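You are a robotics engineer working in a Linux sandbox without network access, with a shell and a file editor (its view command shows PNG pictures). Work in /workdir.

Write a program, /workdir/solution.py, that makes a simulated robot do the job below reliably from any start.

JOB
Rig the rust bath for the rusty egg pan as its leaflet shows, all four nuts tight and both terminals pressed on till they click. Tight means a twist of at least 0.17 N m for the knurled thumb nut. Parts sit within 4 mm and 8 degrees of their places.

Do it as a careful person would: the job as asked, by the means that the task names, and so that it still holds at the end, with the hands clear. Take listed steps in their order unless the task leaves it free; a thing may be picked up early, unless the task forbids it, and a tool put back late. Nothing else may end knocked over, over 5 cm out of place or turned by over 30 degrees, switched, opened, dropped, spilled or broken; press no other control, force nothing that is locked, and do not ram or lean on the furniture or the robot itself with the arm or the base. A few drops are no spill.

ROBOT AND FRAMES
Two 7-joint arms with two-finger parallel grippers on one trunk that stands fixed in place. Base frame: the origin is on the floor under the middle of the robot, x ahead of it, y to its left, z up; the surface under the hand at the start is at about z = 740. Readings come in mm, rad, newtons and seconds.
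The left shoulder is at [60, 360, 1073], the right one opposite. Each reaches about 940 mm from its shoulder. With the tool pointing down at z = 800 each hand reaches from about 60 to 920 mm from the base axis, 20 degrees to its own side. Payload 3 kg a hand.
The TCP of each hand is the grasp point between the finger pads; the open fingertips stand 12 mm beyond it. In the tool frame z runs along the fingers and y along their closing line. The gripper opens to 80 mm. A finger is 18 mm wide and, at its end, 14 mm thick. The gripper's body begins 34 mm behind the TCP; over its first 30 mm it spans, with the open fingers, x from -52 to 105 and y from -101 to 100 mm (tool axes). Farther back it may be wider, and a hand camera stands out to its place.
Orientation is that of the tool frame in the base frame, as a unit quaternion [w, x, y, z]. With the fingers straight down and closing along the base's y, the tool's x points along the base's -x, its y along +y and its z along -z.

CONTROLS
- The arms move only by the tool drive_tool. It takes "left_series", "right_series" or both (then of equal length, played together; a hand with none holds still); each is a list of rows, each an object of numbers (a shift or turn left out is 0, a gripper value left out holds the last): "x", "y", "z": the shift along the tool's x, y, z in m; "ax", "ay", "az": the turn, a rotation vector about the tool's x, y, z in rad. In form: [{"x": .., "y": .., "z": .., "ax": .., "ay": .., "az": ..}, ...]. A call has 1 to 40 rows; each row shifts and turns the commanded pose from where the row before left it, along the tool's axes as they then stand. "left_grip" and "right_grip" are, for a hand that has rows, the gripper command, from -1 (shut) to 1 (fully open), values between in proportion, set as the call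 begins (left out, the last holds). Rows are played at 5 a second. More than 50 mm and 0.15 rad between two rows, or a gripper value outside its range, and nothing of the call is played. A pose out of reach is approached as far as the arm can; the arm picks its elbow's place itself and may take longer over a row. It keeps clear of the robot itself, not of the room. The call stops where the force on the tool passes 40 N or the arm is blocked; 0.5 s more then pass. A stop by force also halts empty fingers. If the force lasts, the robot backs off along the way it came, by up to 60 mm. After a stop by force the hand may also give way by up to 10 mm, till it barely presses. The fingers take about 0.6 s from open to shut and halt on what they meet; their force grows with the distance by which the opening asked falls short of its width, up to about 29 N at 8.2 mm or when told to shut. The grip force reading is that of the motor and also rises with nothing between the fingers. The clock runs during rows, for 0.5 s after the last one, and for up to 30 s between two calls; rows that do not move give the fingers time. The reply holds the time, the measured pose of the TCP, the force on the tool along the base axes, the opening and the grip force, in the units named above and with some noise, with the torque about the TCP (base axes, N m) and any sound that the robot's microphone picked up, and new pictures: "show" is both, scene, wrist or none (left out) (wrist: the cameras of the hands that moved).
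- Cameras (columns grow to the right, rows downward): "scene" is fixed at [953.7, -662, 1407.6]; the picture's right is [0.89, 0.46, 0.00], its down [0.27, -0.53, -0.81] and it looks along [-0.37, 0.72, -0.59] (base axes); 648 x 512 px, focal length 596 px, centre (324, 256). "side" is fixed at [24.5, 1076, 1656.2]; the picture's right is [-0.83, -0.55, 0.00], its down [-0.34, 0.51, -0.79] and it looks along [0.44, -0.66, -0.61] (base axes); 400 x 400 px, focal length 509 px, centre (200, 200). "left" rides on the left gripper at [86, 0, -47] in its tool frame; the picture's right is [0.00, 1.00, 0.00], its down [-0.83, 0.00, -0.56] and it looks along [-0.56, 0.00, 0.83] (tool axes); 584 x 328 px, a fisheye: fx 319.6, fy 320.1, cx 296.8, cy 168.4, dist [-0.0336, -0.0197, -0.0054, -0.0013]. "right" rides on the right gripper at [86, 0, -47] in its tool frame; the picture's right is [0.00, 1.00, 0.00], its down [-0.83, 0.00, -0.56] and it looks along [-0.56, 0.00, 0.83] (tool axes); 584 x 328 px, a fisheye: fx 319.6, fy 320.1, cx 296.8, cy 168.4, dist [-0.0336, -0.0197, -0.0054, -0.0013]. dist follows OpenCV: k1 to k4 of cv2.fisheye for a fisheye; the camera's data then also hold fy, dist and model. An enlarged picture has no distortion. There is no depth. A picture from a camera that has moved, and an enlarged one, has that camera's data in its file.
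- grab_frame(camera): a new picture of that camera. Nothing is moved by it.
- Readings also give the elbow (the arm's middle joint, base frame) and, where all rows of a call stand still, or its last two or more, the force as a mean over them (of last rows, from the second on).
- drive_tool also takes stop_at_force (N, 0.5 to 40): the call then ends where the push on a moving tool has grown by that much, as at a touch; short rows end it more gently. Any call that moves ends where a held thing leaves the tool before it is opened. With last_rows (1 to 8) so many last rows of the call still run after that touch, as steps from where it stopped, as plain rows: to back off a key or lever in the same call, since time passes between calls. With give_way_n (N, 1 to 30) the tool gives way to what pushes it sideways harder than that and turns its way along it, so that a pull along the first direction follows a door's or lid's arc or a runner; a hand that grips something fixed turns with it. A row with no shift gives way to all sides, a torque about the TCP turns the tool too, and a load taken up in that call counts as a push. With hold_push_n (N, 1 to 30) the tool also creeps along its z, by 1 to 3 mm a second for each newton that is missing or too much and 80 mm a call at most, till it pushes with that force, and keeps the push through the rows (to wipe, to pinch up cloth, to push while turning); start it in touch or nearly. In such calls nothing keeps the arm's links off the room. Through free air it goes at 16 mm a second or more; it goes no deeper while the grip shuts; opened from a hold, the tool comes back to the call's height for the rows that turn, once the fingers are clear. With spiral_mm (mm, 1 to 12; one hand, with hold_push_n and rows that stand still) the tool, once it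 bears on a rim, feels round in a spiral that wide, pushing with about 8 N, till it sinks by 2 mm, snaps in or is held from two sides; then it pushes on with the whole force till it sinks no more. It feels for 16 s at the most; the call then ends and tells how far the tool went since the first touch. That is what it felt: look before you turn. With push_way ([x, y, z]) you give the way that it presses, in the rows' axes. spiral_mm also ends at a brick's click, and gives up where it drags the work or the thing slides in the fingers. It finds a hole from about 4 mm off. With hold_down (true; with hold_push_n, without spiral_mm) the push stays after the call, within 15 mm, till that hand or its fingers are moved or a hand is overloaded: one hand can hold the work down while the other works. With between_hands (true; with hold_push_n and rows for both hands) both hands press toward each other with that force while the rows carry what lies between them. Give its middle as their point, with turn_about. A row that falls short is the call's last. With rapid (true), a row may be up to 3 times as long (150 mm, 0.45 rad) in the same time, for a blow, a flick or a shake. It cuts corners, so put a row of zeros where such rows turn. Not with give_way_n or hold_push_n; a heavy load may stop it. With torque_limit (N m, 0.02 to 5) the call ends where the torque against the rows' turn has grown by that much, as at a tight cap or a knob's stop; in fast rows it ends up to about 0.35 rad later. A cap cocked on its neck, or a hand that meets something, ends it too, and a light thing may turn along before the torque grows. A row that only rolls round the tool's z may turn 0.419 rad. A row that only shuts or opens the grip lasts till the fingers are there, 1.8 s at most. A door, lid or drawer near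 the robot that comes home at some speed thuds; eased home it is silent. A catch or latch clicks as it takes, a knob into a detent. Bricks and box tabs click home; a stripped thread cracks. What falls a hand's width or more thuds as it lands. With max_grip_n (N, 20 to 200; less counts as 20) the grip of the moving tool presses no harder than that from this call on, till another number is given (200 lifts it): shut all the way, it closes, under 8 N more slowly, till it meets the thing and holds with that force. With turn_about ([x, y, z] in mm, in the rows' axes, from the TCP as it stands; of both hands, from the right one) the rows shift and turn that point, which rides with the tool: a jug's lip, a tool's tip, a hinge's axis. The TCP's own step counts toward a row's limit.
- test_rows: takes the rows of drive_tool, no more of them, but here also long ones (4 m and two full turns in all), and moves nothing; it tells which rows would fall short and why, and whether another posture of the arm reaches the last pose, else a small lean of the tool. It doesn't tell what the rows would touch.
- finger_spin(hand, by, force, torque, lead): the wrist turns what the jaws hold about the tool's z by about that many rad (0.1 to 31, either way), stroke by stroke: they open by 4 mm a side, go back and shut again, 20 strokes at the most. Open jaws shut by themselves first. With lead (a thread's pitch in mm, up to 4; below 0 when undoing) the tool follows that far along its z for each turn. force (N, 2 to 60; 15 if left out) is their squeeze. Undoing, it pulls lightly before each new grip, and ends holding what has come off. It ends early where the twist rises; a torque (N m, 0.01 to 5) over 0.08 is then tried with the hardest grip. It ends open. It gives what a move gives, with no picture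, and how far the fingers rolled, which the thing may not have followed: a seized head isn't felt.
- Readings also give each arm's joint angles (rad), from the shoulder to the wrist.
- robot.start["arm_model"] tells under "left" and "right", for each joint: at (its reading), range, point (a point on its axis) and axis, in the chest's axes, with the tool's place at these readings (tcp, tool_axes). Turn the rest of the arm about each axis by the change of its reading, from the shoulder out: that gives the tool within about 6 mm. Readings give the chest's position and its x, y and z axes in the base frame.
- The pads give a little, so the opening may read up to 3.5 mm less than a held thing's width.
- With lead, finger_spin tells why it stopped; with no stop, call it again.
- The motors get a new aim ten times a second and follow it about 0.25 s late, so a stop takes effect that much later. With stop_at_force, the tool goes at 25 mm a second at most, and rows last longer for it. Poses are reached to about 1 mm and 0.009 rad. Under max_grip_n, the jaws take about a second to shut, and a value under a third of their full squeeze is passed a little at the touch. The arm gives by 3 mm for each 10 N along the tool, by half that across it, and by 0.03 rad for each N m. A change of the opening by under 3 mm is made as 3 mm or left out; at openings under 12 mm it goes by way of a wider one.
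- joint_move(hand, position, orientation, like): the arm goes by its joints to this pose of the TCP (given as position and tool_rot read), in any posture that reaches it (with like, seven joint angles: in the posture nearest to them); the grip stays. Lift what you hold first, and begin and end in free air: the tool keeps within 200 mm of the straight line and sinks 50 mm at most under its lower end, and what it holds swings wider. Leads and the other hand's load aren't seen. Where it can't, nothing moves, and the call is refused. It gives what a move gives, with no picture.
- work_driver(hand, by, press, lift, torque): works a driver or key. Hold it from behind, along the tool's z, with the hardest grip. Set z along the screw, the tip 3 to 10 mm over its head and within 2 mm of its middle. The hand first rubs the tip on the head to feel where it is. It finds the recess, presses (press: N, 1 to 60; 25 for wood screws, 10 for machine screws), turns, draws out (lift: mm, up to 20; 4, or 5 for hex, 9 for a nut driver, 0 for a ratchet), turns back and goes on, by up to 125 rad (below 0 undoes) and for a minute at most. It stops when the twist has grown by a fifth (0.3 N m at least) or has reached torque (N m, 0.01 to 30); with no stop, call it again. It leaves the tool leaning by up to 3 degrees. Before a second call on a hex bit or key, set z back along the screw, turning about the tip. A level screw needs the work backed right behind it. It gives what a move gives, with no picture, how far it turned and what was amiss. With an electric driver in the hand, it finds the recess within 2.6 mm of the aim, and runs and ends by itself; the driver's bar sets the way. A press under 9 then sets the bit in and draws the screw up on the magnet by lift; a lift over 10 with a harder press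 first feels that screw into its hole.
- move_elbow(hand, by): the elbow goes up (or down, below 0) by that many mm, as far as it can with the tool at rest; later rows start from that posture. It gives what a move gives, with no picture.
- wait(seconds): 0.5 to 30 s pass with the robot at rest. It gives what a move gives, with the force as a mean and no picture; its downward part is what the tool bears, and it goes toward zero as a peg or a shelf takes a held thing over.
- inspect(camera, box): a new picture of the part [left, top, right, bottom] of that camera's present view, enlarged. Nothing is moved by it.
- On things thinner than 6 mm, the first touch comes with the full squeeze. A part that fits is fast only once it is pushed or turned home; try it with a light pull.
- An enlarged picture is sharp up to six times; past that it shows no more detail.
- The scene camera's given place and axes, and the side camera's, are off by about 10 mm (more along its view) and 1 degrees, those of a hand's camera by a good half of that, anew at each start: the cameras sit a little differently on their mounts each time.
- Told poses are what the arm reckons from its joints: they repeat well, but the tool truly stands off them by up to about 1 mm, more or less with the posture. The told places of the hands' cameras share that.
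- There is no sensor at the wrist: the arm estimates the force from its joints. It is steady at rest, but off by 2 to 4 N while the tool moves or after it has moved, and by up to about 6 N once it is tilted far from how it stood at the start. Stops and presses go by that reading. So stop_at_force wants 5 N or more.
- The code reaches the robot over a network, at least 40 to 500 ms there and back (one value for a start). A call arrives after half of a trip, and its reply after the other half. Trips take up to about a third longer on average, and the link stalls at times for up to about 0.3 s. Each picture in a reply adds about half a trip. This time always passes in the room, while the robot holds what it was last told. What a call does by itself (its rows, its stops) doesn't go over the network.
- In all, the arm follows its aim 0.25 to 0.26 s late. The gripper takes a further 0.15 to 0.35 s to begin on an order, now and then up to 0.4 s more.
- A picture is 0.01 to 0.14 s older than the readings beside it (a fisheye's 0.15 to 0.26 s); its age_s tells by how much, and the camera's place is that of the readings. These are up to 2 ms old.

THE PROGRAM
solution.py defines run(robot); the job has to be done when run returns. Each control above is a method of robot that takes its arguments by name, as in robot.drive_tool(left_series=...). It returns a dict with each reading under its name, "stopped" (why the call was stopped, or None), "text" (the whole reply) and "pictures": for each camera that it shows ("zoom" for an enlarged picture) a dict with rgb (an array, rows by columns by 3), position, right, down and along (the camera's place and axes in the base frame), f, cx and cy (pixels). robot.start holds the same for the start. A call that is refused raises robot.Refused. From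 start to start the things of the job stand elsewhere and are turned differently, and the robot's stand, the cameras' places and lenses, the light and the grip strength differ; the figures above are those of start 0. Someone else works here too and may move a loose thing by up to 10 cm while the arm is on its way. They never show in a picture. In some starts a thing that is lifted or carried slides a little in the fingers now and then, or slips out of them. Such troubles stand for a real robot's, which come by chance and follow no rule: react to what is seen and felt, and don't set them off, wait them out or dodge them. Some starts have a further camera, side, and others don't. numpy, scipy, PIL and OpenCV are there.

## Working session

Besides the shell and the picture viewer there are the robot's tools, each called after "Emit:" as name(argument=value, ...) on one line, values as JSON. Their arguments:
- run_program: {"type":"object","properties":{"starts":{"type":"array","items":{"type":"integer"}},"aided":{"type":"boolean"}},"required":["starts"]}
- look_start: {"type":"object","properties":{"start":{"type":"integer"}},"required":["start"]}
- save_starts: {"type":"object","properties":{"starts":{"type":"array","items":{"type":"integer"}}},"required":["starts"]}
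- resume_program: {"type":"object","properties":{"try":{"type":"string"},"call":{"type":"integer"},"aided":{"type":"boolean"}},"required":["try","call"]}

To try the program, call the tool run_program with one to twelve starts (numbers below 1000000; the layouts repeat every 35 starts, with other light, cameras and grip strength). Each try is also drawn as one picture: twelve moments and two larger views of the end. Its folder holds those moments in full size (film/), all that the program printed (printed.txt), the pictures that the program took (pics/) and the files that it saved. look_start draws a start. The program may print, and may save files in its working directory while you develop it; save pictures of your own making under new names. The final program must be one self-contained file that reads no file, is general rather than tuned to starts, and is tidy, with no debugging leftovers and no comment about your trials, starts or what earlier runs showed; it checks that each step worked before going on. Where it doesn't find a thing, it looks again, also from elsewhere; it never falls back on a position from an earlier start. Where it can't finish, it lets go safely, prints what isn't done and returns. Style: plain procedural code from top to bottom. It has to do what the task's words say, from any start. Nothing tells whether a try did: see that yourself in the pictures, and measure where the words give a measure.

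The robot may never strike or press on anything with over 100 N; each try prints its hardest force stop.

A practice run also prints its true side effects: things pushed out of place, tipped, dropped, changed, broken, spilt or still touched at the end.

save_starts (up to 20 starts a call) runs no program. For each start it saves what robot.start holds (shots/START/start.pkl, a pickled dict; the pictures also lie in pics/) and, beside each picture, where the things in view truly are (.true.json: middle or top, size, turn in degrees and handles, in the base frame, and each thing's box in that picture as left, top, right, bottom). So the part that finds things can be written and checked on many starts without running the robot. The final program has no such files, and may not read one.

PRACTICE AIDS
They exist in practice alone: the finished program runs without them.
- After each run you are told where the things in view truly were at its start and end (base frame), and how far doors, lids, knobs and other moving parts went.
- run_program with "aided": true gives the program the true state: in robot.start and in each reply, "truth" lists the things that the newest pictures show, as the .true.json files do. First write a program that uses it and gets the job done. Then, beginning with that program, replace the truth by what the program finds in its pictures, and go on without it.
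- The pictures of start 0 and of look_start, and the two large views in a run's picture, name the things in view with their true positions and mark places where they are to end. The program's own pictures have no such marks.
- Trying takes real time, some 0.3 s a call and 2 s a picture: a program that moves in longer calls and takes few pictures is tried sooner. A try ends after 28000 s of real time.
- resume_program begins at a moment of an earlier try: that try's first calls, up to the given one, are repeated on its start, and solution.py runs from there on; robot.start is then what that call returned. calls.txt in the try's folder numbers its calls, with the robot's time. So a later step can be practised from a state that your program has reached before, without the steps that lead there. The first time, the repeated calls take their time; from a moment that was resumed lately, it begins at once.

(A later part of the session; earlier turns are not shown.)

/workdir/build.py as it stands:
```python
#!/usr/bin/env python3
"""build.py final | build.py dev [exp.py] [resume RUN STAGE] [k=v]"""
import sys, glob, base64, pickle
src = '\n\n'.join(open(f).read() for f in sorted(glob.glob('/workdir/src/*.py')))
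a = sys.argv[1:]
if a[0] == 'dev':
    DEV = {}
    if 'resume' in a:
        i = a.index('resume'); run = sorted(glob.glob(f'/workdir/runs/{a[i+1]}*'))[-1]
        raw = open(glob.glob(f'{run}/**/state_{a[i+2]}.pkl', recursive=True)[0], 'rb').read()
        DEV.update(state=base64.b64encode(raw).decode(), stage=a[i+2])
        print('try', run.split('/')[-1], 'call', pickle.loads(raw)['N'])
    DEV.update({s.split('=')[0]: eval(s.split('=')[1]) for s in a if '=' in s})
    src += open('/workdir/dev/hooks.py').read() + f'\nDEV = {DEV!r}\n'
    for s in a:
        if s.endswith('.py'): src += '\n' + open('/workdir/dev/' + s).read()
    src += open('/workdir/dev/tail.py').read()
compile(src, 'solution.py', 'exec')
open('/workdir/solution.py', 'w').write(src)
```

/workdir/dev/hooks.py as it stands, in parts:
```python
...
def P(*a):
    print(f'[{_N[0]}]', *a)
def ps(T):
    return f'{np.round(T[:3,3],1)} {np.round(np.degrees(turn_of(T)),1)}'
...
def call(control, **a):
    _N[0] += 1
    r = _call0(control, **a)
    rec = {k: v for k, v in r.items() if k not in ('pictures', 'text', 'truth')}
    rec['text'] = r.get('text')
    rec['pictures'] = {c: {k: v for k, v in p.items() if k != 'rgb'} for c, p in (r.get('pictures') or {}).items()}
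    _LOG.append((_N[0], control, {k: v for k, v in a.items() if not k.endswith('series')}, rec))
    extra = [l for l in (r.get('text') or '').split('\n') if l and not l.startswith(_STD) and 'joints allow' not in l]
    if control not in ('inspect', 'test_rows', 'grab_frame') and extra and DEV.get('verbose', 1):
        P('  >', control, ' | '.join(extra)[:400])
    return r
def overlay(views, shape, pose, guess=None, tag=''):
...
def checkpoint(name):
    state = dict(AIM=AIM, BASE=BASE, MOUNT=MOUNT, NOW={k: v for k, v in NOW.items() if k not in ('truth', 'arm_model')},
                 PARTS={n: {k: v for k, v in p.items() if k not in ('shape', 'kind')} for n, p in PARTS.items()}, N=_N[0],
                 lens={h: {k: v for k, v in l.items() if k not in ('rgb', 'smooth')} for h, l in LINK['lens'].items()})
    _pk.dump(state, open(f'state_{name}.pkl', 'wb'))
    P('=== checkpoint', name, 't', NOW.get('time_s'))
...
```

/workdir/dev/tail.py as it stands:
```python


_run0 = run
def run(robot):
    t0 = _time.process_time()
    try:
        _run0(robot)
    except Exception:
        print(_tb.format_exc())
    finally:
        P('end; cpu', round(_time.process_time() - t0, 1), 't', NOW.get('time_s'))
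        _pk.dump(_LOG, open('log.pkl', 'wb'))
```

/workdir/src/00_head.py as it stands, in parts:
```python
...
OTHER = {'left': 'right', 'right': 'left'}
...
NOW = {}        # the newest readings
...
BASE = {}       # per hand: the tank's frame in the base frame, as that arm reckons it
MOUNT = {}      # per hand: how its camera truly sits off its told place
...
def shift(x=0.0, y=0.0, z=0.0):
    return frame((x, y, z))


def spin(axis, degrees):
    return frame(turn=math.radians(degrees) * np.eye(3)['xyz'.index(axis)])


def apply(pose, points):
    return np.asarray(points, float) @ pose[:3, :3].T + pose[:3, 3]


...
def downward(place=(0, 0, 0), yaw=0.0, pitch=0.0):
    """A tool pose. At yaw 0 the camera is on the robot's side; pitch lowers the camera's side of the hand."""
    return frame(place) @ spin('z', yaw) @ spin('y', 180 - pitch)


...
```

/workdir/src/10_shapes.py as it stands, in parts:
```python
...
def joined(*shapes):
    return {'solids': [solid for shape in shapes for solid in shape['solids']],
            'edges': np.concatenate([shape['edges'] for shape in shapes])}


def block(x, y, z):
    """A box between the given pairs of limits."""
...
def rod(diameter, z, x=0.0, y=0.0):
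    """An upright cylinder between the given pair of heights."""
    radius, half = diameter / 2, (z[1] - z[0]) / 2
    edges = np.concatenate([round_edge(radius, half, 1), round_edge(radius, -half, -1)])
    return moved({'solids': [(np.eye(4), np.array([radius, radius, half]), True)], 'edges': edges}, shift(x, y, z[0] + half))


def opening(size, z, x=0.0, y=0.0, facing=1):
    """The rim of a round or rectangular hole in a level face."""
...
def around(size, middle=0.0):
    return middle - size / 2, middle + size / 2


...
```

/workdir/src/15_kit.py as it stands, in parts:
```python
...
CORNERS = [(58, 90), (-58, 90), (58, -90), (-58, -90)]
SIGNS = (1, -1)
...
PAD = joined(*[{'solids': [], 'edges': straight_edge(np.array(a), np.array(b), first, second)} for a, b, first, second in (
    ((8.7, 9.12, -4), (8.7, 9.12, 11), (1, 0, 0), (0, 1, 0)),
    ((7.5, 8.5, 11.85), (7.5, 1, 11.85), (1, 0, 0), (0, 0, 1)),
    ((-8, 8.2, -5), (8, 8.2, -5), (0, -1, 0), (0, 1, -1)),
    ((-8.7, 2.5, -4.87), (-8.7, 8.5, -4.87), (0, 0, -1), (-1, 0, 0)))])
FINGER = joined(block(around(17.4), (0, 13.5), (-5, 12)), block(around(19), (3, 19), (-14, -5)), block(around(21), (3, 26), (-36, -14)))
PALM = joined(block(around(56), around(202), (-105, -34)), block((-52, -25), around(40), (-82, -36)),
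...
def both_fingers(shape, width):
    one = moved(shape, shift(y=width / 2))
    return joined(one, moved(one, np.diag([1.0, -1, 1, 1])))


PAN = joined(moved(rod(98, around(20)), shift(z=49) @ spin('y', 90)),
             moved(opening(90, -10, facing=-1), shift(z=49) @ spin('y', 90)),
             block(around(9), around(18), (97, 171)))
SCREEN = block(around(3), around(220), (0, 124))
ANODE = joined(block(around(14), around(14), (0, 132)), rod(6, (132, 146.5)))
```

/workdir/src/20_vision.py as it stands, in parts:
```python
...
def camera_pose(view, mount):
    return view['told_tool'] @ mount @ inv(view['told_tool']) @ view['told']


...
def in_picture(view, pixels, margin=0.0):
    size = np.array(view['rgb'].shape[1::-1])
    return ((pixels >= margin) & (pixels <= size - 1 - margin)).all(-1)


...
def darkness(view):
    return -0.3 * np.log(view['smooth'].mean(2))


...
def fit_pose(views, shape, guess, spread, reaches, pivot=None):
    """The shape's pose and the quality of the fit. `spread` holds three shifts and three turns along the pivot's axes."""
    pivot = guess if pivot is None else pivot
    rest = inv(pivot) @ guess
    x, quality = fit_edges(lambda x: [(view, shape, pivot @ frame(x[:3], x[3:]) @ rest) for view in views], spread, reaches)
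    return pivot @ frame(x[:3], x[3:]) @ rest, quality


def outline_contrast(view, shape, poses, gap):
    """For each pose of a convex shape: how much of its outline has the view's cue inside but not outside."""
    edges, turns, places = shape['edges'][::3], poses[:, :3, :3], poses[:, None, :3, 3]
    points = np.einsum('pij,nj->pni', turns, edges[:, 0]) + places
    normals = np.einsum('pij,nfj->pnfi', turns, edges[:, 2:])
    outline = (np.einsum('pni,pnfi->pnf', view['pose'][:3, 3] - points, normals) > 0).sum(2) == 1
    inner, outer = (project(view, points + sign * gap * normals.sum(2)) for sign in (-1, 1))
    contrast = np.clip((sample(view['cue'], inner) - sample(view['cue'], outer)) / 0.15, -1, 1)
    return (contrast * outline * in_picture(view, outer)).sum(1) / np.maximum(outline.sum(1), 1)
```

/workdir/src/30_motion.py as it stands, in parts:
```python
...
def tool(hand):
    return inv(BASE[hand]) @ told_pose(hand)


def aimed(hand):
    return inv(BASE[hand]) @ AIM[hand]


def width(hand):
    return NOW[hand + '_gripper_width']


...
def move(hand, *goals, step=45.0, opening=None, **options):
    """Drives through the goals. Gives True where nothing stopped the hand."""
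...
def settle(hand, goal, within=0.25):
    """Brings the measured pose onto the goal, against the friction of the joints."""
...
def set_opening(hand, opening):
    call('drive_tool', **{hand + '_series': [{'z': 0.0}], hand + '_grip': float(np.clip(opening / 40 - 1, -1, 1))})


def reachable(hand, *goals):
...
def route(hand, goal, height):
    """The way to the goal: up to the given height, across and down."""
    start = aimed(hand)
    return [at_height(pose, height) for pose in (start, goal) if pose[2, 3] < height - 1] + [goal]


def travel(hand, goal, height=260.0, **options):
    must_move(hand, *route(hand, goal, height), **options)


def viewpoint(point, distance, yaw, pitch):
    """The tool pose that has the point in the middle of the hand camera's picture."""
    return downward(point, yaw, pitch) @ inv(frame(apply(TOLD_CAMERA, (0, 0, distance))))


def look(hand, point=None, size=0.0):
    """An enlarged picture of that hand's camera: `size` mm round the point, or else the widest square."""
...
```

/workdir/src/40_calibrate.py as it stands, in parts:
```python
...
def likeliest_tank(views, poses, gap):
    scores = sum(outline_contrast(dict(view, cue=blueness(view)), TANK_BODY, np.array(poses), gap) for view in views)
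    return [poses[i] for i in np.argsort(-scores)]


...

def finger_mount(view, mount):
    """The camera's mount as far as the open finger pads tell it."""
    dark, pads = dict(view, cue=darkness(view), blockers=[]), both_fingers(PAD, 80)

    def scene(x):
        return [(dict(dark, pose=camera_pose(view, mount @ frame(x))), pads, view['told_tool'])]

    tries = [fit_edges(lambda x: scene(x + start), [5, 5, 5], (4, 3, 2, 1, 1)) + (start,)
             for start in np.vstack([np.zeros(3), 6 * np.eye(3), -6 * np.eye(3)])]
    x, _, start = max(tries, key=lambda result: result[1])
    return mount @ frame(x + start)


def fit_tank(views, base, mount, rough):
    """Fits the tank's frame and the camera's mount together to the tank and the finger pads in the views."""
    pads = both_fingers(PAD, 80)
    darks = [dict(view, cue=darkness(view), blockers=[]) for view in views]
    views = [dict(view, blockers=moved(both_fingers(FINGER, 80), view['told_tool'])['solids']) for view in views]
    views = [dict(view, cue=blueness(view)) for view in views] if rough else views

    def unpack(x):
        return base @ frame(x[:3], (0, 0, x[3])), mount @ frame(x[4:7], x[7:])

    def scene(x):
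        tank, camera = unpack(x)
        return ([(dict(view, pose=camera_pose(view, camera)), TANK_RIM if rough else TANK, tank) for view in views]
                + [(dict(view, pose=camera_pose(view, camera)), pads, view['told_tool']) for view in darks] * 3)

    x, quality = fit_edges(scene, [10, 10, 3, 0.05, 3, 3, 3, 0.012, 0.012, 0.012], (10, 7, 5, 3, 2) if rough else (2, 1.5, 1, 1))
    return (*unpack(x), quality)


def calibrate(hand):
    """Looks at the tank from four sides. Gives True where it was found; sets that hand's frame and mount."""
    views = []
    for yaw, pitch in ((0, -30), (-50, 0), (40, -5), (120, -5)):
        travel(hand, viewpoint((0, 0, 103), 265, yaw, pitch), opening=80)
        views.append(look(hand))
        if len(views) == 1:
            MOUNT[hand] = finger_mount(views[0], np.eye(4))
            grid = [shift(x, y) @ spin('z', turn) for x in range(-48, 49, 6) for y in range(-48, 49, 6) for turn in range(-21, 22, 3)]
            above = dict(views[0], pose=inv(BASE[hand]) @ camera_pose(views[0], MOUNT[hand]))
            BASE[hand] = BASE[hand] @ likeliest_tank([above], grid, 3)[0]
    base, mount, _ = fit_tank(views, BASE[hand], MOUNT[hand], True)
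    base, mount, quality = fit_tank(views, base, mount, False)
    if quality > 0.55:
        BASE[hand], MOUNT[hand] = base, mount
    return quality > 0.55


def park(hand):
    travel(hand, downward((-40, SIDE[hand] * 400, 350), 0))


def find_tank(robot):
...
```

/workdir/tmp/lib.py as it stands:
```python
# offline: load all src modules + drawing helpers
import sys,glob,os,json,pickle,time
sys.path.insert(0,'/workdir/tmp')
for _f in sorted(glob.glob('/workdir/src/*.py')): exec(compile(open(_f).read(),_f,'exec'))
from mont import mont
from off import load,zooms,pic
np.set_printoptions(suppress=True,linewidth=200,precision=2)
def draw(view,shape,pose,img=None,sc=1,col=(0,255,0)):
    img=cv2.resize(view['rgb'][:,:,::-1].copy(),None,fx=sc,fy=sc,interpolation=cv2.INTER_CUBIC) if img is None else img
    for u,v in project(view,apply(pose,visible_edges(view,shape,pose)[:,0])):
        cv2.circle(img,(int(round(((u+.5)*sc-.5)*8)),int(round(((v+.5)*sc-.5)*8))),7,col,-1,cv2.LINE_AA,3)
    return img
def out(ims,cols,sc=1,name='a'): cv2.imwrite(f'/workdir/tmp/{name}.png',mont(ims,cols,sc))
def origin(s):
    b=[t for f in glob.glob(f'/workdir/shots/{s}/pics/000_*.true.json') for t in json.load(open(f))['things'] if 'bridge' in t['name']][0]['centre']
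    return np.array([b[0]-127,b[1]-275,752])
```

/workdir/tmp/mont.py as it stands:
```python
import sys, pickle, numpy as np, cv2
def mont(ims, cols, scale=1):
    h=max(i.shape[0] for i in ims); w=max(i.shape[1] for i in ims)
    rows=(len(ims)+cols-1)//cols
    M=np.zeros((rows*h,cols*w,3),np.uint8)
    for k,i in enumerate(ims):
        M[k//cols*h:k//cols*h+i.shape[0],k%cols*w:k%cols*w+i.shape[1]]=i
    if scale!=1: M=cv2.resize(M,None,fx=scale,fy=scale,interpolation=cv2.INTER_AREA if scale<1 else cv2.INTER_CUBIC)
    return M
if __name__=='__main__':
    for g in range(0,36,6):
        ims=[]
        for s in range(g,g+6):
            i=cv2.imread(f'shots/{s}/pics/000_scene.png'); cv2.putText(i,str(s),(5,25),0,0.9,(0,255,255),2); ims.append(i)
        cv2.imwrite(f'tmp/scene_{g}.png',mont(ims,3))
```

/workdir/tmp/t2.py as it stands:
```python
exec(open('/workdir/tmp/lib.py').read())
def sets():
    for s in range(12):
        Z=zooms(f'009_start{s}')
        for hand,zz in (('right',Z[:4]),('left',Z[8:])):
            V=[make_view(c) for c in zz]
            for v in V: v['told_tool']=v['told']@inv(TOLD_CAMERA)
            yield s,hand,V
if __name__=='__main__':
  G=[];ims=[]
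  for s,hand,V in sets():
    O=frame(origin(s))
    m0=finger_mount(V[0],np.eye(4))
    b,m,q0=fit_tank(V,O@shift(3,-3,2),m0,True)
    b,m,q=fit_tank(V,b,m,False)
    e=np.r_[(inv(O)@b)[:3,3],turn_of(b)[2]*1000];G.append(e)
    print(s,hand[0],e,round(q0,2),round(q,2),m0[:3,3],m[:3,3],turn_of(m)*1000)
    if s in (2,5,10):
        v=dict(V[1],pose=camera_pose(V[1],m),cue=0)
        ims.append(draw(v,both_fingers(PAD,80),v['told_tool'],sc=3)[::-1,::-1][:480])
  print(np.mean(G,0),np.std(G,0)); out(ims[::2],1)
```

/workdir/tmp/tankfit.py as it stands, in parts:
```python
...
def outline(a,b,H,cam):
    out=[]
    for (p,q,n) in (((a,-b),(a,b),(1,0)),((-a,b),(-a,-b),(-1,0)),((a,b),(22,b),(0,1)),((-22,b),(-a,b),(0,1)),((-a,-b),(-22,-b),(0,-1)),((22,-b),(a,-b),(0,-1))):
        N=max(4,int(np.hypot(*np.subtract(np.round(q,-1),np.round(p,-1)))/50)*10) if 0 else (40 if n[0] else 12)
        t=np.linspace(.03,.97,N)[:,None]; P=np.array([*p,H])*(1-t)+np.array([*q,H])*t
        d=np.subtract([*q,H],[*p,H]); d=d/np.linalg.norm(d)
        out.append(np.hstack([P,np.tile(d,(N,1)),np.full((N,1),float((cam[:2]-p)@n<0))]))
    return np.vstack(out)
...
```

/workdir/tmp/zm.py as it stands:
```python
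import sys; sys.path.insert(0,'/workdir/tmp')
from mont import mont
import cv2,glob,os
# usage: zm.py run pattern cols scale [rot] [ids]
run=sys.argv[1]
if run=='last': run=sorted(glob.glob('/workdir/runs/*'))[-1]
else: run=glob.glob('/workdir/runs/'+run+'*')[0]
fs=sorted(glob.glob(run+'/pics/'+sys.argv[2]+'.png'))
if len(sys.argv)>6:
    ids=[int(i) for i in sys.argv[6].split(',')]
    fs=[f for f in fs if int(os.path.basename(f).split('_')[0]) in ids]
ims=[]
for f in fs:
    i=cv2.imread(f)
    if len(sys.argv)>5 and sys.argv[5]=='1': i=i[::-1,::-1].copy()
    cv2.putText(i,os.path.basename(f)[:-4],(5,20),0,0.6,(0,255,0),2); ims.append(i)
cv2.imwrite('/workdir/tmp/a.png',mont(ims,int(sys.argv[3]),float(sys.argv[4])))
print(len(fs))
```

```bash
cd /workdir; python3 - <<'EOF'
import re
s=open('src/15_kit.py').read()
a=s.index("    ((8.7, 9.12, -4)"); b=s.index("FINGER =")
s=s[:a]+"""    ((8.7, 9.4, -4.5), (8.7, 9.4, 9.5), (1, 0, 0), (0, 1, 0)),
    ((8.7, 8.5, 9.9), (8.7, 1, 9.9), (1, 0, 0), (0, 0, 1)),
    ((-8, 8.75, -5), (8, 8.75, -5), (0, 0, -1), (0, 1, 1)),
    ((-8.7, 2.5, -5.35), (-8.7, 8, -5.35), (0, 0, -1), (-1, 0, 0)))])
"""+s[b:]
open('src/15_kit.py','w').write(s)
s=open('src/20_vision.py').read()
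s=s.replace("shape['edges'][::3], poses","shape['edges'][::len(shape['edges']) // 90 + 1], poses")
open('src/20_vision.py','w').write(s)
s=open('src/40_calibrate.py').read()
a=s.index("def finger_mount"); b=s.index("def fit_tank")
s=s[:a]+'''def finger_mount(view):
    """The camera's mount as far as the open finger pads tell it."""
    offsets = np.array([shift(*xyz) for xyz in itertools.product(np.arange(-16, 16, 1.5), repeat=3)])
    dark = dict(view, cue=darkness(view), pose=view['told'])
    return inv(offsets[outline_contrast(dark, both_fingers(PAD, 80), view['told_tool'] @ offsets, 1.0).argmax()])


'''+s[b:]
s=s.replace("finger_mount(views[0], np.eye(4))","finger_mount(views[0])")
open('src/40_calibrate.py','w').write(s)
EOF
sed -i 's/finger_mount(V\[0\],np.eye(4))/finger_mount(V[0])/' tmp/t2.py; time python3 tmp/t2.py
```

```text
0 r [ 0.53  0.56  0.64 -1.08] 0.85 0.82 [2.5 2.5 1. ] [0.99 2.35 0.98] [ 0.25 -0.51 -6.9 ]
0 l [0.4  1.   0.37 1.83] 0.88 0.86 [-0.5 -5.  -3.5] [-0.97 -4.42 -3.8 ] [ 7.2   6.99 -2.85]
1 r [ 1.09 -0.64  4.43  1.34] 0.34 0.29 [11.5 10.  -6.5] [ 9.97  9.31 -6.36] [  2.86 -15.16  10.85]
1 l [ 1.92  1.4  -1.6  -0.61] 0.89 0.78 [ 10.    2.5 -11. ] [ 10.2    2.48 -10.65] [-0.91 -7.59 -4.81]
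2 r [ 0.79 -0.53 -0.54 -2.88] 0.87 0.78 [ 4.  -0.5 -2. ] [ 5.02  0.13 -2.74] [2.09 4.7  6.63]
2 l [ 0.91  0.08 -0.44 -1.12] 0.85 0.77 [ 2.5  4.  -8. ] [ 2.58  4.89 -7.66] [ 5.36 -0.96 -4.3 ]
3 r [  0.23  -0.24   4.61 -11.88] 0.51 0.45 [ 4.   2.5 -0.5] [1.78 2.16 2.35] [ 10.68 -23.78  13.27]
3 l [-0.75 -1.18 -0.52  0.05] 0.91 0.87 [ 5.5  2.5 -5. ] [ 4.49  2.54 -4.45] [10.08 -5.05 -1.92]
4 r [-0.58 -1.01  0.01 -1.22] 0.95 0.91 [-0.5  2.5  1. ] [-1.16  3.02  1.61] [-1.13 -1.53  5.12]
4 l [ 0.91 -0.01 -0.03 -0.45] 0.88 0.86 [-2. -2. -8.] [-1.69 -2.37 -7.73] [-0.62  5.59  5.78]
5 r [-0.09  0.31 -0.34 -1.06] 0.87 0.87 [-2.   1.  -3.5] [-1.34  1.33 -2.92] [-7.21  0.88 -5.38]
5 l [ 0.42  0.9  -0.36  2.6 ] 0.88 0.82 [-6.5 -3.5  1. ] [-6.66 -4.73  2.07] [-0.48 -4.45 -2.79]
6 r [-0.16 -0.43 -0.35 -1.33] 0.88 0.88 [ 2.5  1.  -6.5] [ 3.5   0.89 -6.12] [2.92 0.69 1.94]
6 l [-0.36 -0.86 -0.32  1.8 ] 0.89 0.91 [-0.5 -3.5 -0.5] [-4.49 -7.3   2.63] [ 5.95  0.27 -1.84]
7 r [ 0.56  0.05  0.65 -1.56] 0.82 0.71 [ 5.5  1.  -9.5] [ 5.19  2.06 -9.83] [10.94 -6.66 -4.45]
7 l [ 0.32  1.24 -0.2   4.96] 0.91 0.88 [-5.  -2.  -0.5] [-4.89 -2.04 -0.79] [-0.91  3.33 -0.44]
8 r [ 0.82 -0.28 -0.14 -0.64] 0.87 0.86 [  4.   -6.5 -11. ] [  5.03  -7.32 -11.61] [-9.3  -0.   -7.75]
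8 l [ 2.26  1.07 -0.5   4.87] 0.86 0.79 [ 2.5 -0.5 -5. ] [ 3.35 -0.74 -5.28] [ -7.65   3.3  -12.12]
9 r [-0.38  0.03 -0.18 -1.63] 0.84 0.78 [-3.5  5.5 -6.5] [-4.3   5.78 -5.79] [ -6.68 -12.07  -2.72]
9 l [-0.23 -0.93 -0.13 -0.31] 0.91 0.84 [ 1.  -0.5 -3.5] [ 2.04 -0.41 -4.24] [ -0.54  -1.49 -11.52]
10 r [ 0.6  -0.39 -0.19 -0.16] 0.79 0.71 [ 2.5 -5.  -8. ] [ 3.14 -4.69 -7.48] [ 0.85 -1.6   6.49]
10 l [ 0.06  0.28 -0.48  1.82] 0.86 0.81 [  5.5   5.5 -12.5] [  5.76   5.99 -12.57] [ 0.78 -9.58 -8.88]
11 r [-0.12  0.69  0.4  -1.92] 0.78 0.72 [-2.  1. -5.] [-2.39  1.2  -5.07] [-1.7   0.47 -5.92]
11 l [-1.08  0.42 -0.07  3.19] 0.88 0.86 [-5.   1.  -0.5] [-5.71  2.12  0.73] [-13.25  -2.21  -4.78]
[ 0.34  0.06  0.2  -0.22] [0.77 0.73 1.38 3.17]
real	0m14.093s
user	0m13.980s
sys	0m0.372s
```

```bash
cd /workdir; python3 - <<'EOF'
s=open('src/20_vision.py').read()
s=s.replace("""    return (contrast * outline * in_picture(view, outer)).sum(1) / np.maximum(outline.sum(1), 1)""","""    seen = outline & in_picture(view, outer)
    return (contrast * seen).sum(1) / (0.8 * seen.sum(1) + 0.2 * outline.sum(1) + 1)""")
open('src/20_vision.py','w').write(s)
s=open('src/40_calibrate.py').read()
a=s.index("def finger_mount"); b=s.index("def fit_tank")
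s=s[:a]+'''def finger_mount(views):
    """The camera's mount as far as the open finger pads tell it."""
    offsets = np.array([shift(*xyz) for xyz in itertools.product(np.arange(-16, 16, 1.5), repeat=3)])
    scores = sum(outline_contrast(dict(view, cue=darkness(view), pose=view['told']), both_fingers(PAD, 80),
                                  view['told_tool'] @ offsets, 1.0) for view in views)
    return inv(offsets[scores.argmax()])


def nearby_tank(views, base, mount):
    grid = [base @ shift(x, y) @ spin('z', turn) for x in range(-48, 49, 6) for y in range(-48, 49, 6) for turn in range(-21, 22, 3)]
    return likeliest_tank([dict(view, pose=camera_pose(view, mount)) for view in views], grid, 4)[0]


'''+s[b:]
a=s.index("        if len(views) == 1:"); b=s.index("    base, mount, quality")
s=s[:a]+'''        if len(views) == 1:
            BASE[hand] = nearby_tank(views, BASE[hand], np.eye(4))
    mount = finger_mount(views)
    base, mount, _ = fit_tank(views, nearby_tank(views, BASE[hand], mount), mount, True)
'''+s[b:]
open('src/40_calibrate.py','w').write(s)
EOF
sed -i 's/finger_mount(V\[0\])/finger_mount(V)/; s/fit_tank(V,O@shift(3,-3,2),m0,True)/fit_tank(V,nearby_tank(V,O@shift(23,-13,2),m0),m0,True)/' tmp/t2.py; time python3 tmp/t2.py
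```

```text
0 r [ 0.53  0.56  0.64 -1.07] 0.86 0.82 [2.5 2.5 1. ] [0.99 2.35 0.98] [ 0.25 -0.51 -6.91]
0 l [0.4  1.   0.37 1.84] 0.88 0.86 [-2.  -5.  -3.5] [-0.97 -4.42 -3.8 ] [ 7.2   6.99 -2.85]
1 r [ 0.98  0.02 -0.54 -5.2 ] 0.89 0.79 [-3.5  7.   2.5] [-2.24  7.63  2.29] [ 3.32  1.75 11.33]
1 l [ 1.92  1.4  -1.6  -0.58] 0.89 0.78 [ 10.    2.5 -11. ] [ 10.2    2.48 -10.65] [-0.92 -7.6  -4.82]
2 r [ 0.79 -0.53 -0.54 -2.88] 0.87 0.78 [ 4.  -0.5 -2. ] [ 5.02  0.13 -2.74] [2.09 4.7  6.63]
2 l [ 0.91  0.08 -0.45 -1.08] 0.86 0.77 [ 2.5  4.  -8. ] [ 2.58  4.89 -7.66] [ 5.35 -0.91 -4.29]
3 r [ 0.28 -1.1  -0.1  -1.99] 0.87 0.88 [-5.  -3.5  7. ] [-4.01 -1.99  6.34] [ 0.86 -5.17 -1.08]
3 l [-0.75 -1.18 -0.52  0.05] 0.91 0.87 [ 5.5  2.5 -5. ] [ 4.49  2.54 -4.45] [10.08 -5.04 -1.92]
4 r [-0.58 -1.01  0.02 -1.22] 0.94 0.91 [-2.   4.   2.5] [-1.16  3.02  1.6 ] [-1.13 -1.54  5.12]
4 l [ 0.91 -0.01 -0.03 -0.46] 0.88 0.86 [-2. -2. -8.] [-1.69 -2.37 -7.73] [-0.62  5.59  5.79]
5 r [-0.09  0.31 -0.33 -1.06] 0.87 0.87 [-2.  1. -2.] [-1.34  1.33 -2.92] [-7.21  0.88 -5.38]
5 l [ 0.42  0.9  -0.36  2.6 ] 0.88 0.82 [-6.5 -3.5  1. ] [-6.66 -4.73  2.07] [-0.48 -4.44 -2.79]
6 r [-0.16 -0.43 -0.35 -1.34] 0.88 0.88 [ 4.   1.  -6.5] [ 3.5   0.89 -6.12] [2.92 0.69 1.95]
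6 l [-0.36 -0.86 -0.32  1.81] 0.9 0.91 [-3.5 -6.5  1. ] [-4.49 -7.3   2.63] [ 5.95  0.27 -1.85]
7 r [ 0.56  0.05  0.65 -1.54] 0.82 0.71 [ 5.5  1.  -9.5] [ 5.19  2.06 -9.83] [10.95 -6.67 -4.46]
7 l [ 0.32  1.24 -0.2   4.96] 0.91 0.88 [-6.5 -2.  -0.5] [-4.89 -2.04 -0.79] [-0.91  3.33 -0.44]
8 r [ 0.82 -0.28 -0.14 -0.63] 0.87 0.86 [  4.   -6.5 -11. ] [  5.03  -7.32 -11.61] [-9.3  -0.   -7.75]
8 l [ 2.26  1.07 -0.5   4.86] 0.87 0.79 [ 2.5 -0.5 -5. ] [ 3.35 -0.74 -5.28] [ -7.65   3.3  -12.12]
9 r [-0.38  0.03 -0.18 -1.61] 0.84 0.78 [-3.5  5.5 -6.5] [-4.3   5.78 -5.79] [ -6.67 -12.08  -2.72]
9 l [-0.23 -0.93 -0.13 -0.32] 0.91 0.84 [ 1.  -0.5 -3.5] [ 2.04 -0.41 -4.24] [ -0.53  -1.5  -11.51]
10 r [ 0.6  -0.39 -0.19 -0.15] 0.8 0.71 [ 2.5 -5.  -8. ] [ 3.14 -4.69 -7.48] [ 0.86 -1.59  6.48]
10 l [ 0.06  0.29 -0.48  1.82] 0.86 0.81 [  5.5   5.5 -12.5] [  5.76   5.99 -12.57] [ 0.77 -9.58 -8.89]
11 r [-0.12  0.69  0.4  -1.96] 0.78 0.72 [-3.5  1.  -5. ] [-2.39  1.2  -5.07] [-1.69  0.44 -5.89]
11 l [-1.08  0.42 -0.07  3.19] 0.88 0.86 [-6.5  2.5  1. ] [-5.71  2.12  0.73] [-13.25  -2.21  -4.78]
[ 0.33  0.06 -0.21 -0.08] [0.76 0.75 0.45 2.34]
real	0m50.520s
user	0m50.160s
sys	0m0.957s
```

```bash
cd /workdir; cat >> src/15_kit.py <<'EOF'
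BRIDGE = joined(block(around(32), around(250), (0, 12)), opening((14, 24), 12), opening(18, 12, y=-59.5), opening(7, 12, y=-59.5),
                *[opening(8.3, 12, y=s * 116) for s in SIGNS])
SHORT_LINK, LONG_LINK = (joined(block(around(16), around(2 * half + 18), (0, 3)), *[opening(9, 3, y=s * half) for s in SIGNS])
                         for half in (58, 90))
TERMINAL_LINK = joined(LONG_LINK, rod(14, (3, 5.5)), rod(8, (5.5, 17.5)))
EOF
cat > dev/e2.py <<'EOF'
def force(h): return np.array(NOW[h+'_ft_force'])
def seek(hand,shape,guess,point,size,yaw,pitch,spread,dist=220,tag=''):
    travel(hand,viewpoint(point,dist,yaw,pitch),opening=80)
    v=[look(hand,np.array(point,float),size)]
    T,q=fit_pose(v,shape,guess,spread,(5,3,2,1,1))
    if 'link' in tag or 'bridge' in tag: overlay(v,shape,T,guess,tag)
    P(tag,'found',ps(T),round(q,2)); return T
def take(hand,goal,op):
    travel(hand,goal@shift(z=-30),opening=op)
    move(hand,goal,step=10,stop_at_force=10); settle(hand,goal)
    set_opening(hand,0); P('grip',width(hand),force(hand),ps(inv(goal)@tool(hand)))
def both(hand,shape,guess,tag):
    mid=apply(guess,shape['edges'][:,0].mean(0)); size=np.ptp(shape['edges'][:,0],axis=0).max()+40
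    v=[look(hand),look(OTHER[hand],mid,size)]
    res=[]
    for vs in ([v[0]],[v[1]],v):
        T,q=fit_pose(vs,shape,guess,[3,0.3,3,0.005,0.05,0.005],(4,3,2,1,1),tool(hand))
        res.append(f'{ps(inv(tool(hand))@T@inv(guess)@tool(hand))} {q:.2f}')
    P(tag,'inhand',' | '.join(res))
    if 'link' in tag or 'bridge' in tag: overlay(v,shape,T,guess,tag)
def put(hand,shape,inhand,target,above,tag,height=345,rel=10):
    goal=target@inv(inhand)
    travel(hand,shift(z=above)@goal,height=height)
    settle(hand,shift(z=above)@goal)
    both(hand,shape,tool(hand)@inhand,tag)
    ok=move(hand,shift(z=-3)@aimed(hand)@shift(z=above),step=5,stop_at_force=7)
    P(tag,'down',ok,ps(tool(hand)@inhand),force(hand))
    set_opening(hand,width(hand)+rel); P('open',width(hand),force(hand))
    move(hand,shift(z=60)@aimed(hand),step=15)
def run(robot):
    find_tank(robot)
    for h in BASE: P(h,ps(BASE[h]),ps(MOUNT[h]))
    checkpoint('tank')
    h='right'
    travel('left',viewpoint((0,0,190),400,-90,25))
    T=seek(h,PAN,shift(140,-225,3),(140,-225,110),220,0,5,[3,3,.5,.03,.03,.03],280,'pan')
    g=downward(apply(T,(0,0,164)),0); take(h,g,45)
    move(h,shift(z=60)@aimed(h),step=15)
    put(h,PAN,inv(downward((0,0,164),0)),shift(0,0,17),60,'pan')
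    park(h); h='left'
    travel('right',viewpoint((0,0,190),400,60,25))
    for x,to in ((148,-33),(203,33)):
        T=seek(h,SCREEN,shift(x,0,0),(x,0,90),280,0,0,[3,3,.3,.01,.03,.03],260,'screen')
        g=downward(apply(T,(0,45,118)),90); take(h,g,30)
        move(h,shift(z=40)@aimed(h),step=15)
        put(h,SCREEN,inv(downward((0,45,118),90)),shift(to,0,14),115,'screen')
    park(h); h='right'
    travel('left',viewpoint((0,0,190),400,-90,25))
    for k in range(4):
        x,y=35,-185-55*k
        T=seek(h,ANODE,shift(x,y,0),(x,y,110),110,0,0,[3,3,.3,.03,.03,.05],200,'anode')
        g=downward(apply(T,(0,0,126)),0); take(h,g,36)
        move(h,shift(z=40)@aimed(h),step=15)
        put(h,ANODE,inv(downward((0,0,126),0)),shift(*CORNERS[k],14),115,'anode',rel=5)
    checkpoint('anodes')
    for name,p in (('black',(-92,-280,8)),('red',(-35,-350,10)),('thermo',(186,-225,8)),('post',(135,-335,50)),('nut',(91,-235,8))):
        for yaw,pitch in ((0,-25),(90,20),(-60,20),(180,15)):
            if name=='black' and yaw==-60: pitch=0
            goal=viewpoint(p,190,yaw,pitch)
            if not reachable(h,*route(h,goal,200)): P('no reach',name,yaw); continue
            travel(h,goal,height=200,opening=80); look(h,np.array(p,float),110 if name in('thermo','post') else 55); P(name,yaw,pitch)
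    h='left'
    travel('right',viewpoint((0,0,190),400,60,25))
    T=seek(h,BRIDGE,shift(127,275,14),(127,275,26),290,0,-15,[3,3,.3,.002,.002,.03],300,'bridge')
    G=downward((0,45,16),90); take(h,T@G,50)
    move(h,shift(z=30)@aimed(h),step=15)
    put(h,BRIDGE,inv(G),shift(0,0,120),75,'bridge',260,4)
    checkpoint('bridge')
    for shape,x,target,tag in ((SHORT_LINK,-80,shift(0,90,146)@spin('z',-90),'short link'),(SHORT_LINK,-32,shift(0,-90,146)@spin('z',-90),'short link'),(LONG_LINK,16,shift(58,0,149),'long link'),(TERMINAL_LINK,64,shift(-58,0,149),'terminal link')):
        T=seek(h,shape,shift(x,275,14),(x,275,17),230,0,-15,[3,3,.3,.002,.002,.03],260,tag)
        G=downward((0,-30 if shape is SHORT_LINK else -42,9),90); take(h,T@G,34)
        move(h,shift(z=30)@aimed(h),step=15)
        put(h,shape,inv(G),target,20,tag,260,6)
    checkpoint('links')
    for yaw,pitch in ((0,-30),(-50,0),(40,10)):
        travel(h,viewpoint((0,0,150),280,yaw,pitch),opening=80); look(h)
EOF
./build.py dev e2.py
```

```text
(no output)
```

Emit:
run_program(starts=[2])

```text
start 2: the program ran to its end; ended at 465 s after 253 calls; force stops 1, the hardest at 54 N; side effects: none; picture: runs/011_start2/film.png
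truly, at the start (base frame, mm): plastic screen middle [658.0, 105.0, 814.0], turned -90.0 degrees; plastic screen middle [713.0, 105.0, 814.0], turned -90.0 degrees; steel anode middle [545.0, -80.0, 825.0], turned -90.0 degrees; steel anode middle [545.0, -135.0, 825.0], turned -90.0 degrees; steel anode middle [545.0, -190.0, 825.0], turned -90.0 degrees; steel anode middle [545.0, -245.0, 825.0], turned -90.0 degrees; rusty egg pan middle [650.0, -120.0, 840.0], turned -90.0 degrees; wooden bridge middle [637.0, 380.0, 772.0], turned -90.0 degrees; short copper link middle [430.0, 380.0, 767.0], turned -90.0 degrees; short copper link middle [478.0, 380.0, 767.0], turned -90.0 degrees; long copper link middle [526.0, 380.0, 767.0], turned -90.0 degrees; copper terminal link middle [574.0, 380.0, 775.0], turned -90.0 degrees; stem thermometer middle [696.0, -120.0, 764.0], turned 23.0 degrees; knurled thumb nut middle [651.0, -284.0, 760.0], turned 114.0 degrees; knurled thumb nut middle [511.0, -113.0, 760.0], turned 2.0 degrees; knurled thumb nut middle [601.0, -130.0, 760.0], turned -31.0 degrees
truly, at the end (base frame, mm): plastic screen middle [477.0, 105.0, 828.0], turned -90.0 degrees; plastic screen middle [542.0, 105.0, 828.0], turned -90.0 degrees; steel anode middle [568.0, 195.0, 839.0], turned -90.0 degrees; steel anode middle [451.0, 195.0, 839.0], turned -90.0 degrees; steel anode middle [568.0, 16.0, 839.0], turned -90.0 degrees; steel anode middle [452.0, 16.0, 839.0], turned -90.0 degrees; rusty egg pan middle [510.0, 105.0, 854.0], turned -90.0 degrees; wooden bridge middle [510.0, 104.0, 878.0], turned -90.0 degrees; short copper link middle [430.0, 380.0, 767.0], turned -90.0 degrees; short copper link middle [478.0, 380.0, 767.0], turned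 -90.0 degrees; long copper link middle [526.0, 380.0, 767.0], turned -90.0 degrees; copper terminal link middle [574.0, 380.0, 775.0], turned -90.0 degrees; stem thermometer middle [696.0, -120.0, 764.0], turned 23.0 degrees; knurled thumb nut middle [651.0, -284.0, 760.0], turned 114.0 degrees; knurled thumb nut middle [511.0, -113.0, 760.0], turned 2.0 degrees; knurled thumb nut middle [601.0, -130.0, 760.0], turned -31.0 degrees
d in row 25 (right hand): the force on the tool changed by as much as was asked; the commanded pose now lies on the row's line, as far along as the tool got
[161] anode down False [-58.6 -89.1  14.5] [0.2 0.2 0.2] [-1.3 -1.9 -0.2]
[162] open 19.0 [-0.4 -1.8  2. ]
[163] === checkpoint anodes t 271.1
[166] black 0 -25
[169] black 90 20
[172] black -60 0
[175] black 180 15
[178] red 0 -25
[181] red 90 20
[184] red -60 20
[188] red 180 15
[191] thermo 0 -25
[194] thermo 90 20
[197] thermo -60 20
[201] thermo 180 15
[204] post 0 -25
[207] post 90 20
[210] post -60 20
[214] post 180 15
[217] nut 0 -25
[220] nut 90 20
[223] nut -60 20
[227] nut 180 15
[230] bridge found [126.9 275.8  13.9] [ 0.  -0.   0.1] 0.75
[237] grip 31.2 [0.5 1.  0. ] [-0.5  0.1  0.9] [-0.1  0.4 -0.2]
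[245] bridge inhand [ 1.8 -0.1  0.1] [ 0.  -0.9  0. ] 0.63 | [-0.8 -0.  -2.1] [-0.  -1.4  0. ] 0.83 | [-0.6  0.  -2.1] [-0.  -1.4  0.1] 0.73
[246]   > drive_tool stopped in row 17 (left hand): the force on the tool changed by as much as was asked; the commanded pose now lies on the row's line, as far along as the tool got
[246] bridge down False [ -0.3  -0.1 119.1] [-0.3 -0.  -0. ] [ 0.6 -0.6  0.9]
[247] open 35.2 [-1.2 -1.5  0.7]
[248] === checkpoint bridge t 452.0
[250] short link found [-80.8 274.9  14. ] [ 0.  -0.   0.1] 0.66
[252]   > drive_tool stopped in row 5 (left hand): the force on the tool changed by as much as was asked; the commanded pose now lies on the row's line, as far along as the tool got
[253]   > drive_tool stops so far: 1, the hardest at 54 N | stopped in row 2 (left hand): the force on the tool passed its limit at 54 N (the readings are from after the stop); the commanded pose is now the measured one
Traceback (most recent call last):
  File "solution.py", line 733, in run
    _run0(robot)
    ~~~~~^^^^^^^
  File "solution.py", line 721, in run
    G=downward((0,-30 if shape is SHORT_LINK else -42,9),90); take(h,T@G,34)
                                                              ~~~~^^^^^^^^^^
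  File "solution.py", line 660, in take
    move(hand,goal,step=10,stop_at_force=10); settle(hand,goal)
                                              ~~~~~~^^^^^^^^^^^
  File "solution.py", line 463, in settle
    must_move(hand, aimed(hand) @ error)
    ~~~~~~~~~^^^^^^^^^^^^^^^^^^^^^^^^^^^
  File "solution.py", line 454, in must_move
    raise Trouble(f'the {hand} hand was stopped on its way')
<run_path>.Trouble: the left hand was stopped on its way

[253] end; cpu 7.9 t 465.2
```

```bash
cd /workdir; sed -i "s/P('  >', control, ' | '.join(extra)\[:400\])/P('  >', control, ' | '.join(extra).replace(\"the force on the tool changed by as much as was asked; the commanded pose now lies on the row's line, as far along as the tool got\", 'touch')[:400])/" dev/hooks.py; grep -v "changed by as much" runs/011_start2/printed.txt | cut -c1-200 | head -42; python3 tmp/zm.py 011 '*zoom' 4 0.7 1 166,169,172,175,178,181,184,188,191,194,197,201,204,207,210,214,217,220,223,227
```

```text
[18] left [510.8 105.3 752. ] [ 0.   0.  -0.1] [ 3.   5.  -7.3] [ 0.2 -0.3 -0.2]
[18] right [510.9 104.6 751.8] [ 0.   0.  -0.1] [ 5.1  0.1 -2.5] [0.2 0.1 0.4]
[18] === checkpoint tank t 34.4
[21] pan found [ 139.8 -225.9    3. ] [-0.3  0.9 -0.2] 0.37
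[28] grip 16.8 [-1.6 -2.   0.6] [0.1 0.5 0.4] [-0.2  0.2 -0.2]
[36] pan inhand [-0.4  0.  -0.1] [-0.   0.6  0. ] 0.37 | [ 1.4  0.  -0.7] [-0.  -0.1  0. ] 0.49 | [ 1.1  0.1 -0.8] [-0.1  0.1  0.1] 0.41
[37] pan down True [ 0.8  0.7 16.8] [0.3 0.  0. ] [0.4 0.5 2.9]
[38] open 26.8 [ 0.  -1.4  0.6]
[43] screen found [150.8   0.5  -0.2] [ 0.  -1.8  0.1] 0.86
[50] grip 3.0 [ 1.9 -1.   0.1] [-0.1  0.3  0.3] [ 0.5 -0.  -0.1]
[58] screen inhand [ 0.1 -0.2 -0.3] [0.3 0.2 0. ] 0.57 | [ 0.8 -0.2 -1.5] [ 0.4 -0.2  0. ] 0.93 | [ 0.9 -0.2 -1.5] [ 0.4 -0.2  0.1] 0.83
[59] screen down False [-32.7   0.   13.5] [ 0.  -0.2  0.1] [-0.6  0.9  1.5]
[60] open 13.0 [0.3 1.  1.2]
[63] screen found [205.5   0.7  -0.1] [ 0.1 -1.7  0. ] 0.82
[70] grip 3.0 [ 0.5  0.2 -1.1] [-0.4 -0.4 -0.1] [ 0.1 -0.1 -0.1]
[78] screen inhand [ 0.2 -0.1 -0.7] [ 0.1  0.7 -0. ] 0.86 | [ 0.6 -0.1 -0.5] [ 0.3 -0.4  0. ] 0.88 | [ 0.8 -0.2 -0.3] [ 0.1 -0.3  0.1] 0.77
[79] screen down False [32.  -0.8 14.5] [-0.2  0.1 -0.3] [0.9 0.4 2.4]
[80] open 13.0 [1.4 0.4 2. ]
[85] anode found [  33.3 -185.2   -0. ] [-0.   0.6  0. ] 0.61
[92] grip 14.0 [-2.5 -2.5  0.6] [-0.6  0.1  0.1] [-0.   0.  -0.1]
[100] anode inhand [-0.5 -0.1  0.3] [ 0.1 -0.2 -0. ] 0.88 | [-0.  -0.  -1.2] [ 0.  -0.2  0. ] 0.93 | [-0.3 -0.1 -0.3] [ 0.1 -0.1  0. ] 0.84
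[101] anode down False [58.6 90.  13.9] [-0.1 -0.   0.1] [ 0.6 -2.  -1.3]
[102] open 19.0 [ 0.8 -2.   0.9]
[105] anode found [  33.4 -240.4   -0. ] [0.  0.6 0. ] 0.58
[112] grip 14.0 [-1.3 -1.6  0.4] [0.  0.1 0.8] [-0.   0.  -0.1]
[120] anode inhand [-0.7 -0.  -0.4] [-0.  -0.4  0. ] 0.82 | [-1.3 -0.  -1.6] [ 0.  -0.1  0. ] 0.86 | [-1.1 -0.  -0.2] [-0.  -0.2  0. ] 0.79
[121] anode down True [-58.7  90.2  13.2] [ 0.1  0.1 -0.2] [-1.3 -1.1  1.3]
[122] open 19.0 [-0.9 -0.8  0.1]
[125] anode found [  33.8 -294.9   -0. ] [0.  0.6 0.2] 0.65
[132] grip 14.0 [-0.9 -0.7 -0.4] [-0.3  0.3  0.9] [ 0.1 -0.1 -0. ]
[140] anode inhand [-0.6 -0.2  0. ] [ 0.1  0.1 -0. ] 0.93 | [-0.  -0.  -0.5] [0. 0. 0.] 0.84 | [ 0.1 -0.1 -0.4] [ 0.1 -0.1 -0. ] 0.84
[141] anode down False [ 58.9 -89.1  13.3] [ 0.3 -0.2  0. ] [-0.3 -0.5 -2. ]
[142] open 19.0 [ 0.3 -1.1 -0.2]
[145] anode found [  34.2 -349.8   -0. ] [-0.   0.5  0.1] 0.66
[152] grip 14.0 [ 0.2  1.2 -0.7] [ 0.7 -0.5 -0.4] [-0.  -0.3 -0.2]
[160] anode inhand [-0.7 -0.   0.7] [-0.  -0.1 -0. ] 0.93 | [-1.  -0.  -0.4] [0.  0.2 0.1] 0.92 | [-0.9 -0.   0.8] [-0.   0.1  0. ] 0.85
[161] anode down False [-58.6 -89.1  14.5] [0.2 0.2 0.2] [-1.3 -1.9 -0.2]
[162] open 19.0 [-0.4 -1.8  2. ]
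[163] === checkpoint anodes t 271.1
[166] black 0 -25
[169] black 90 20
[172] black -60 0
5
```

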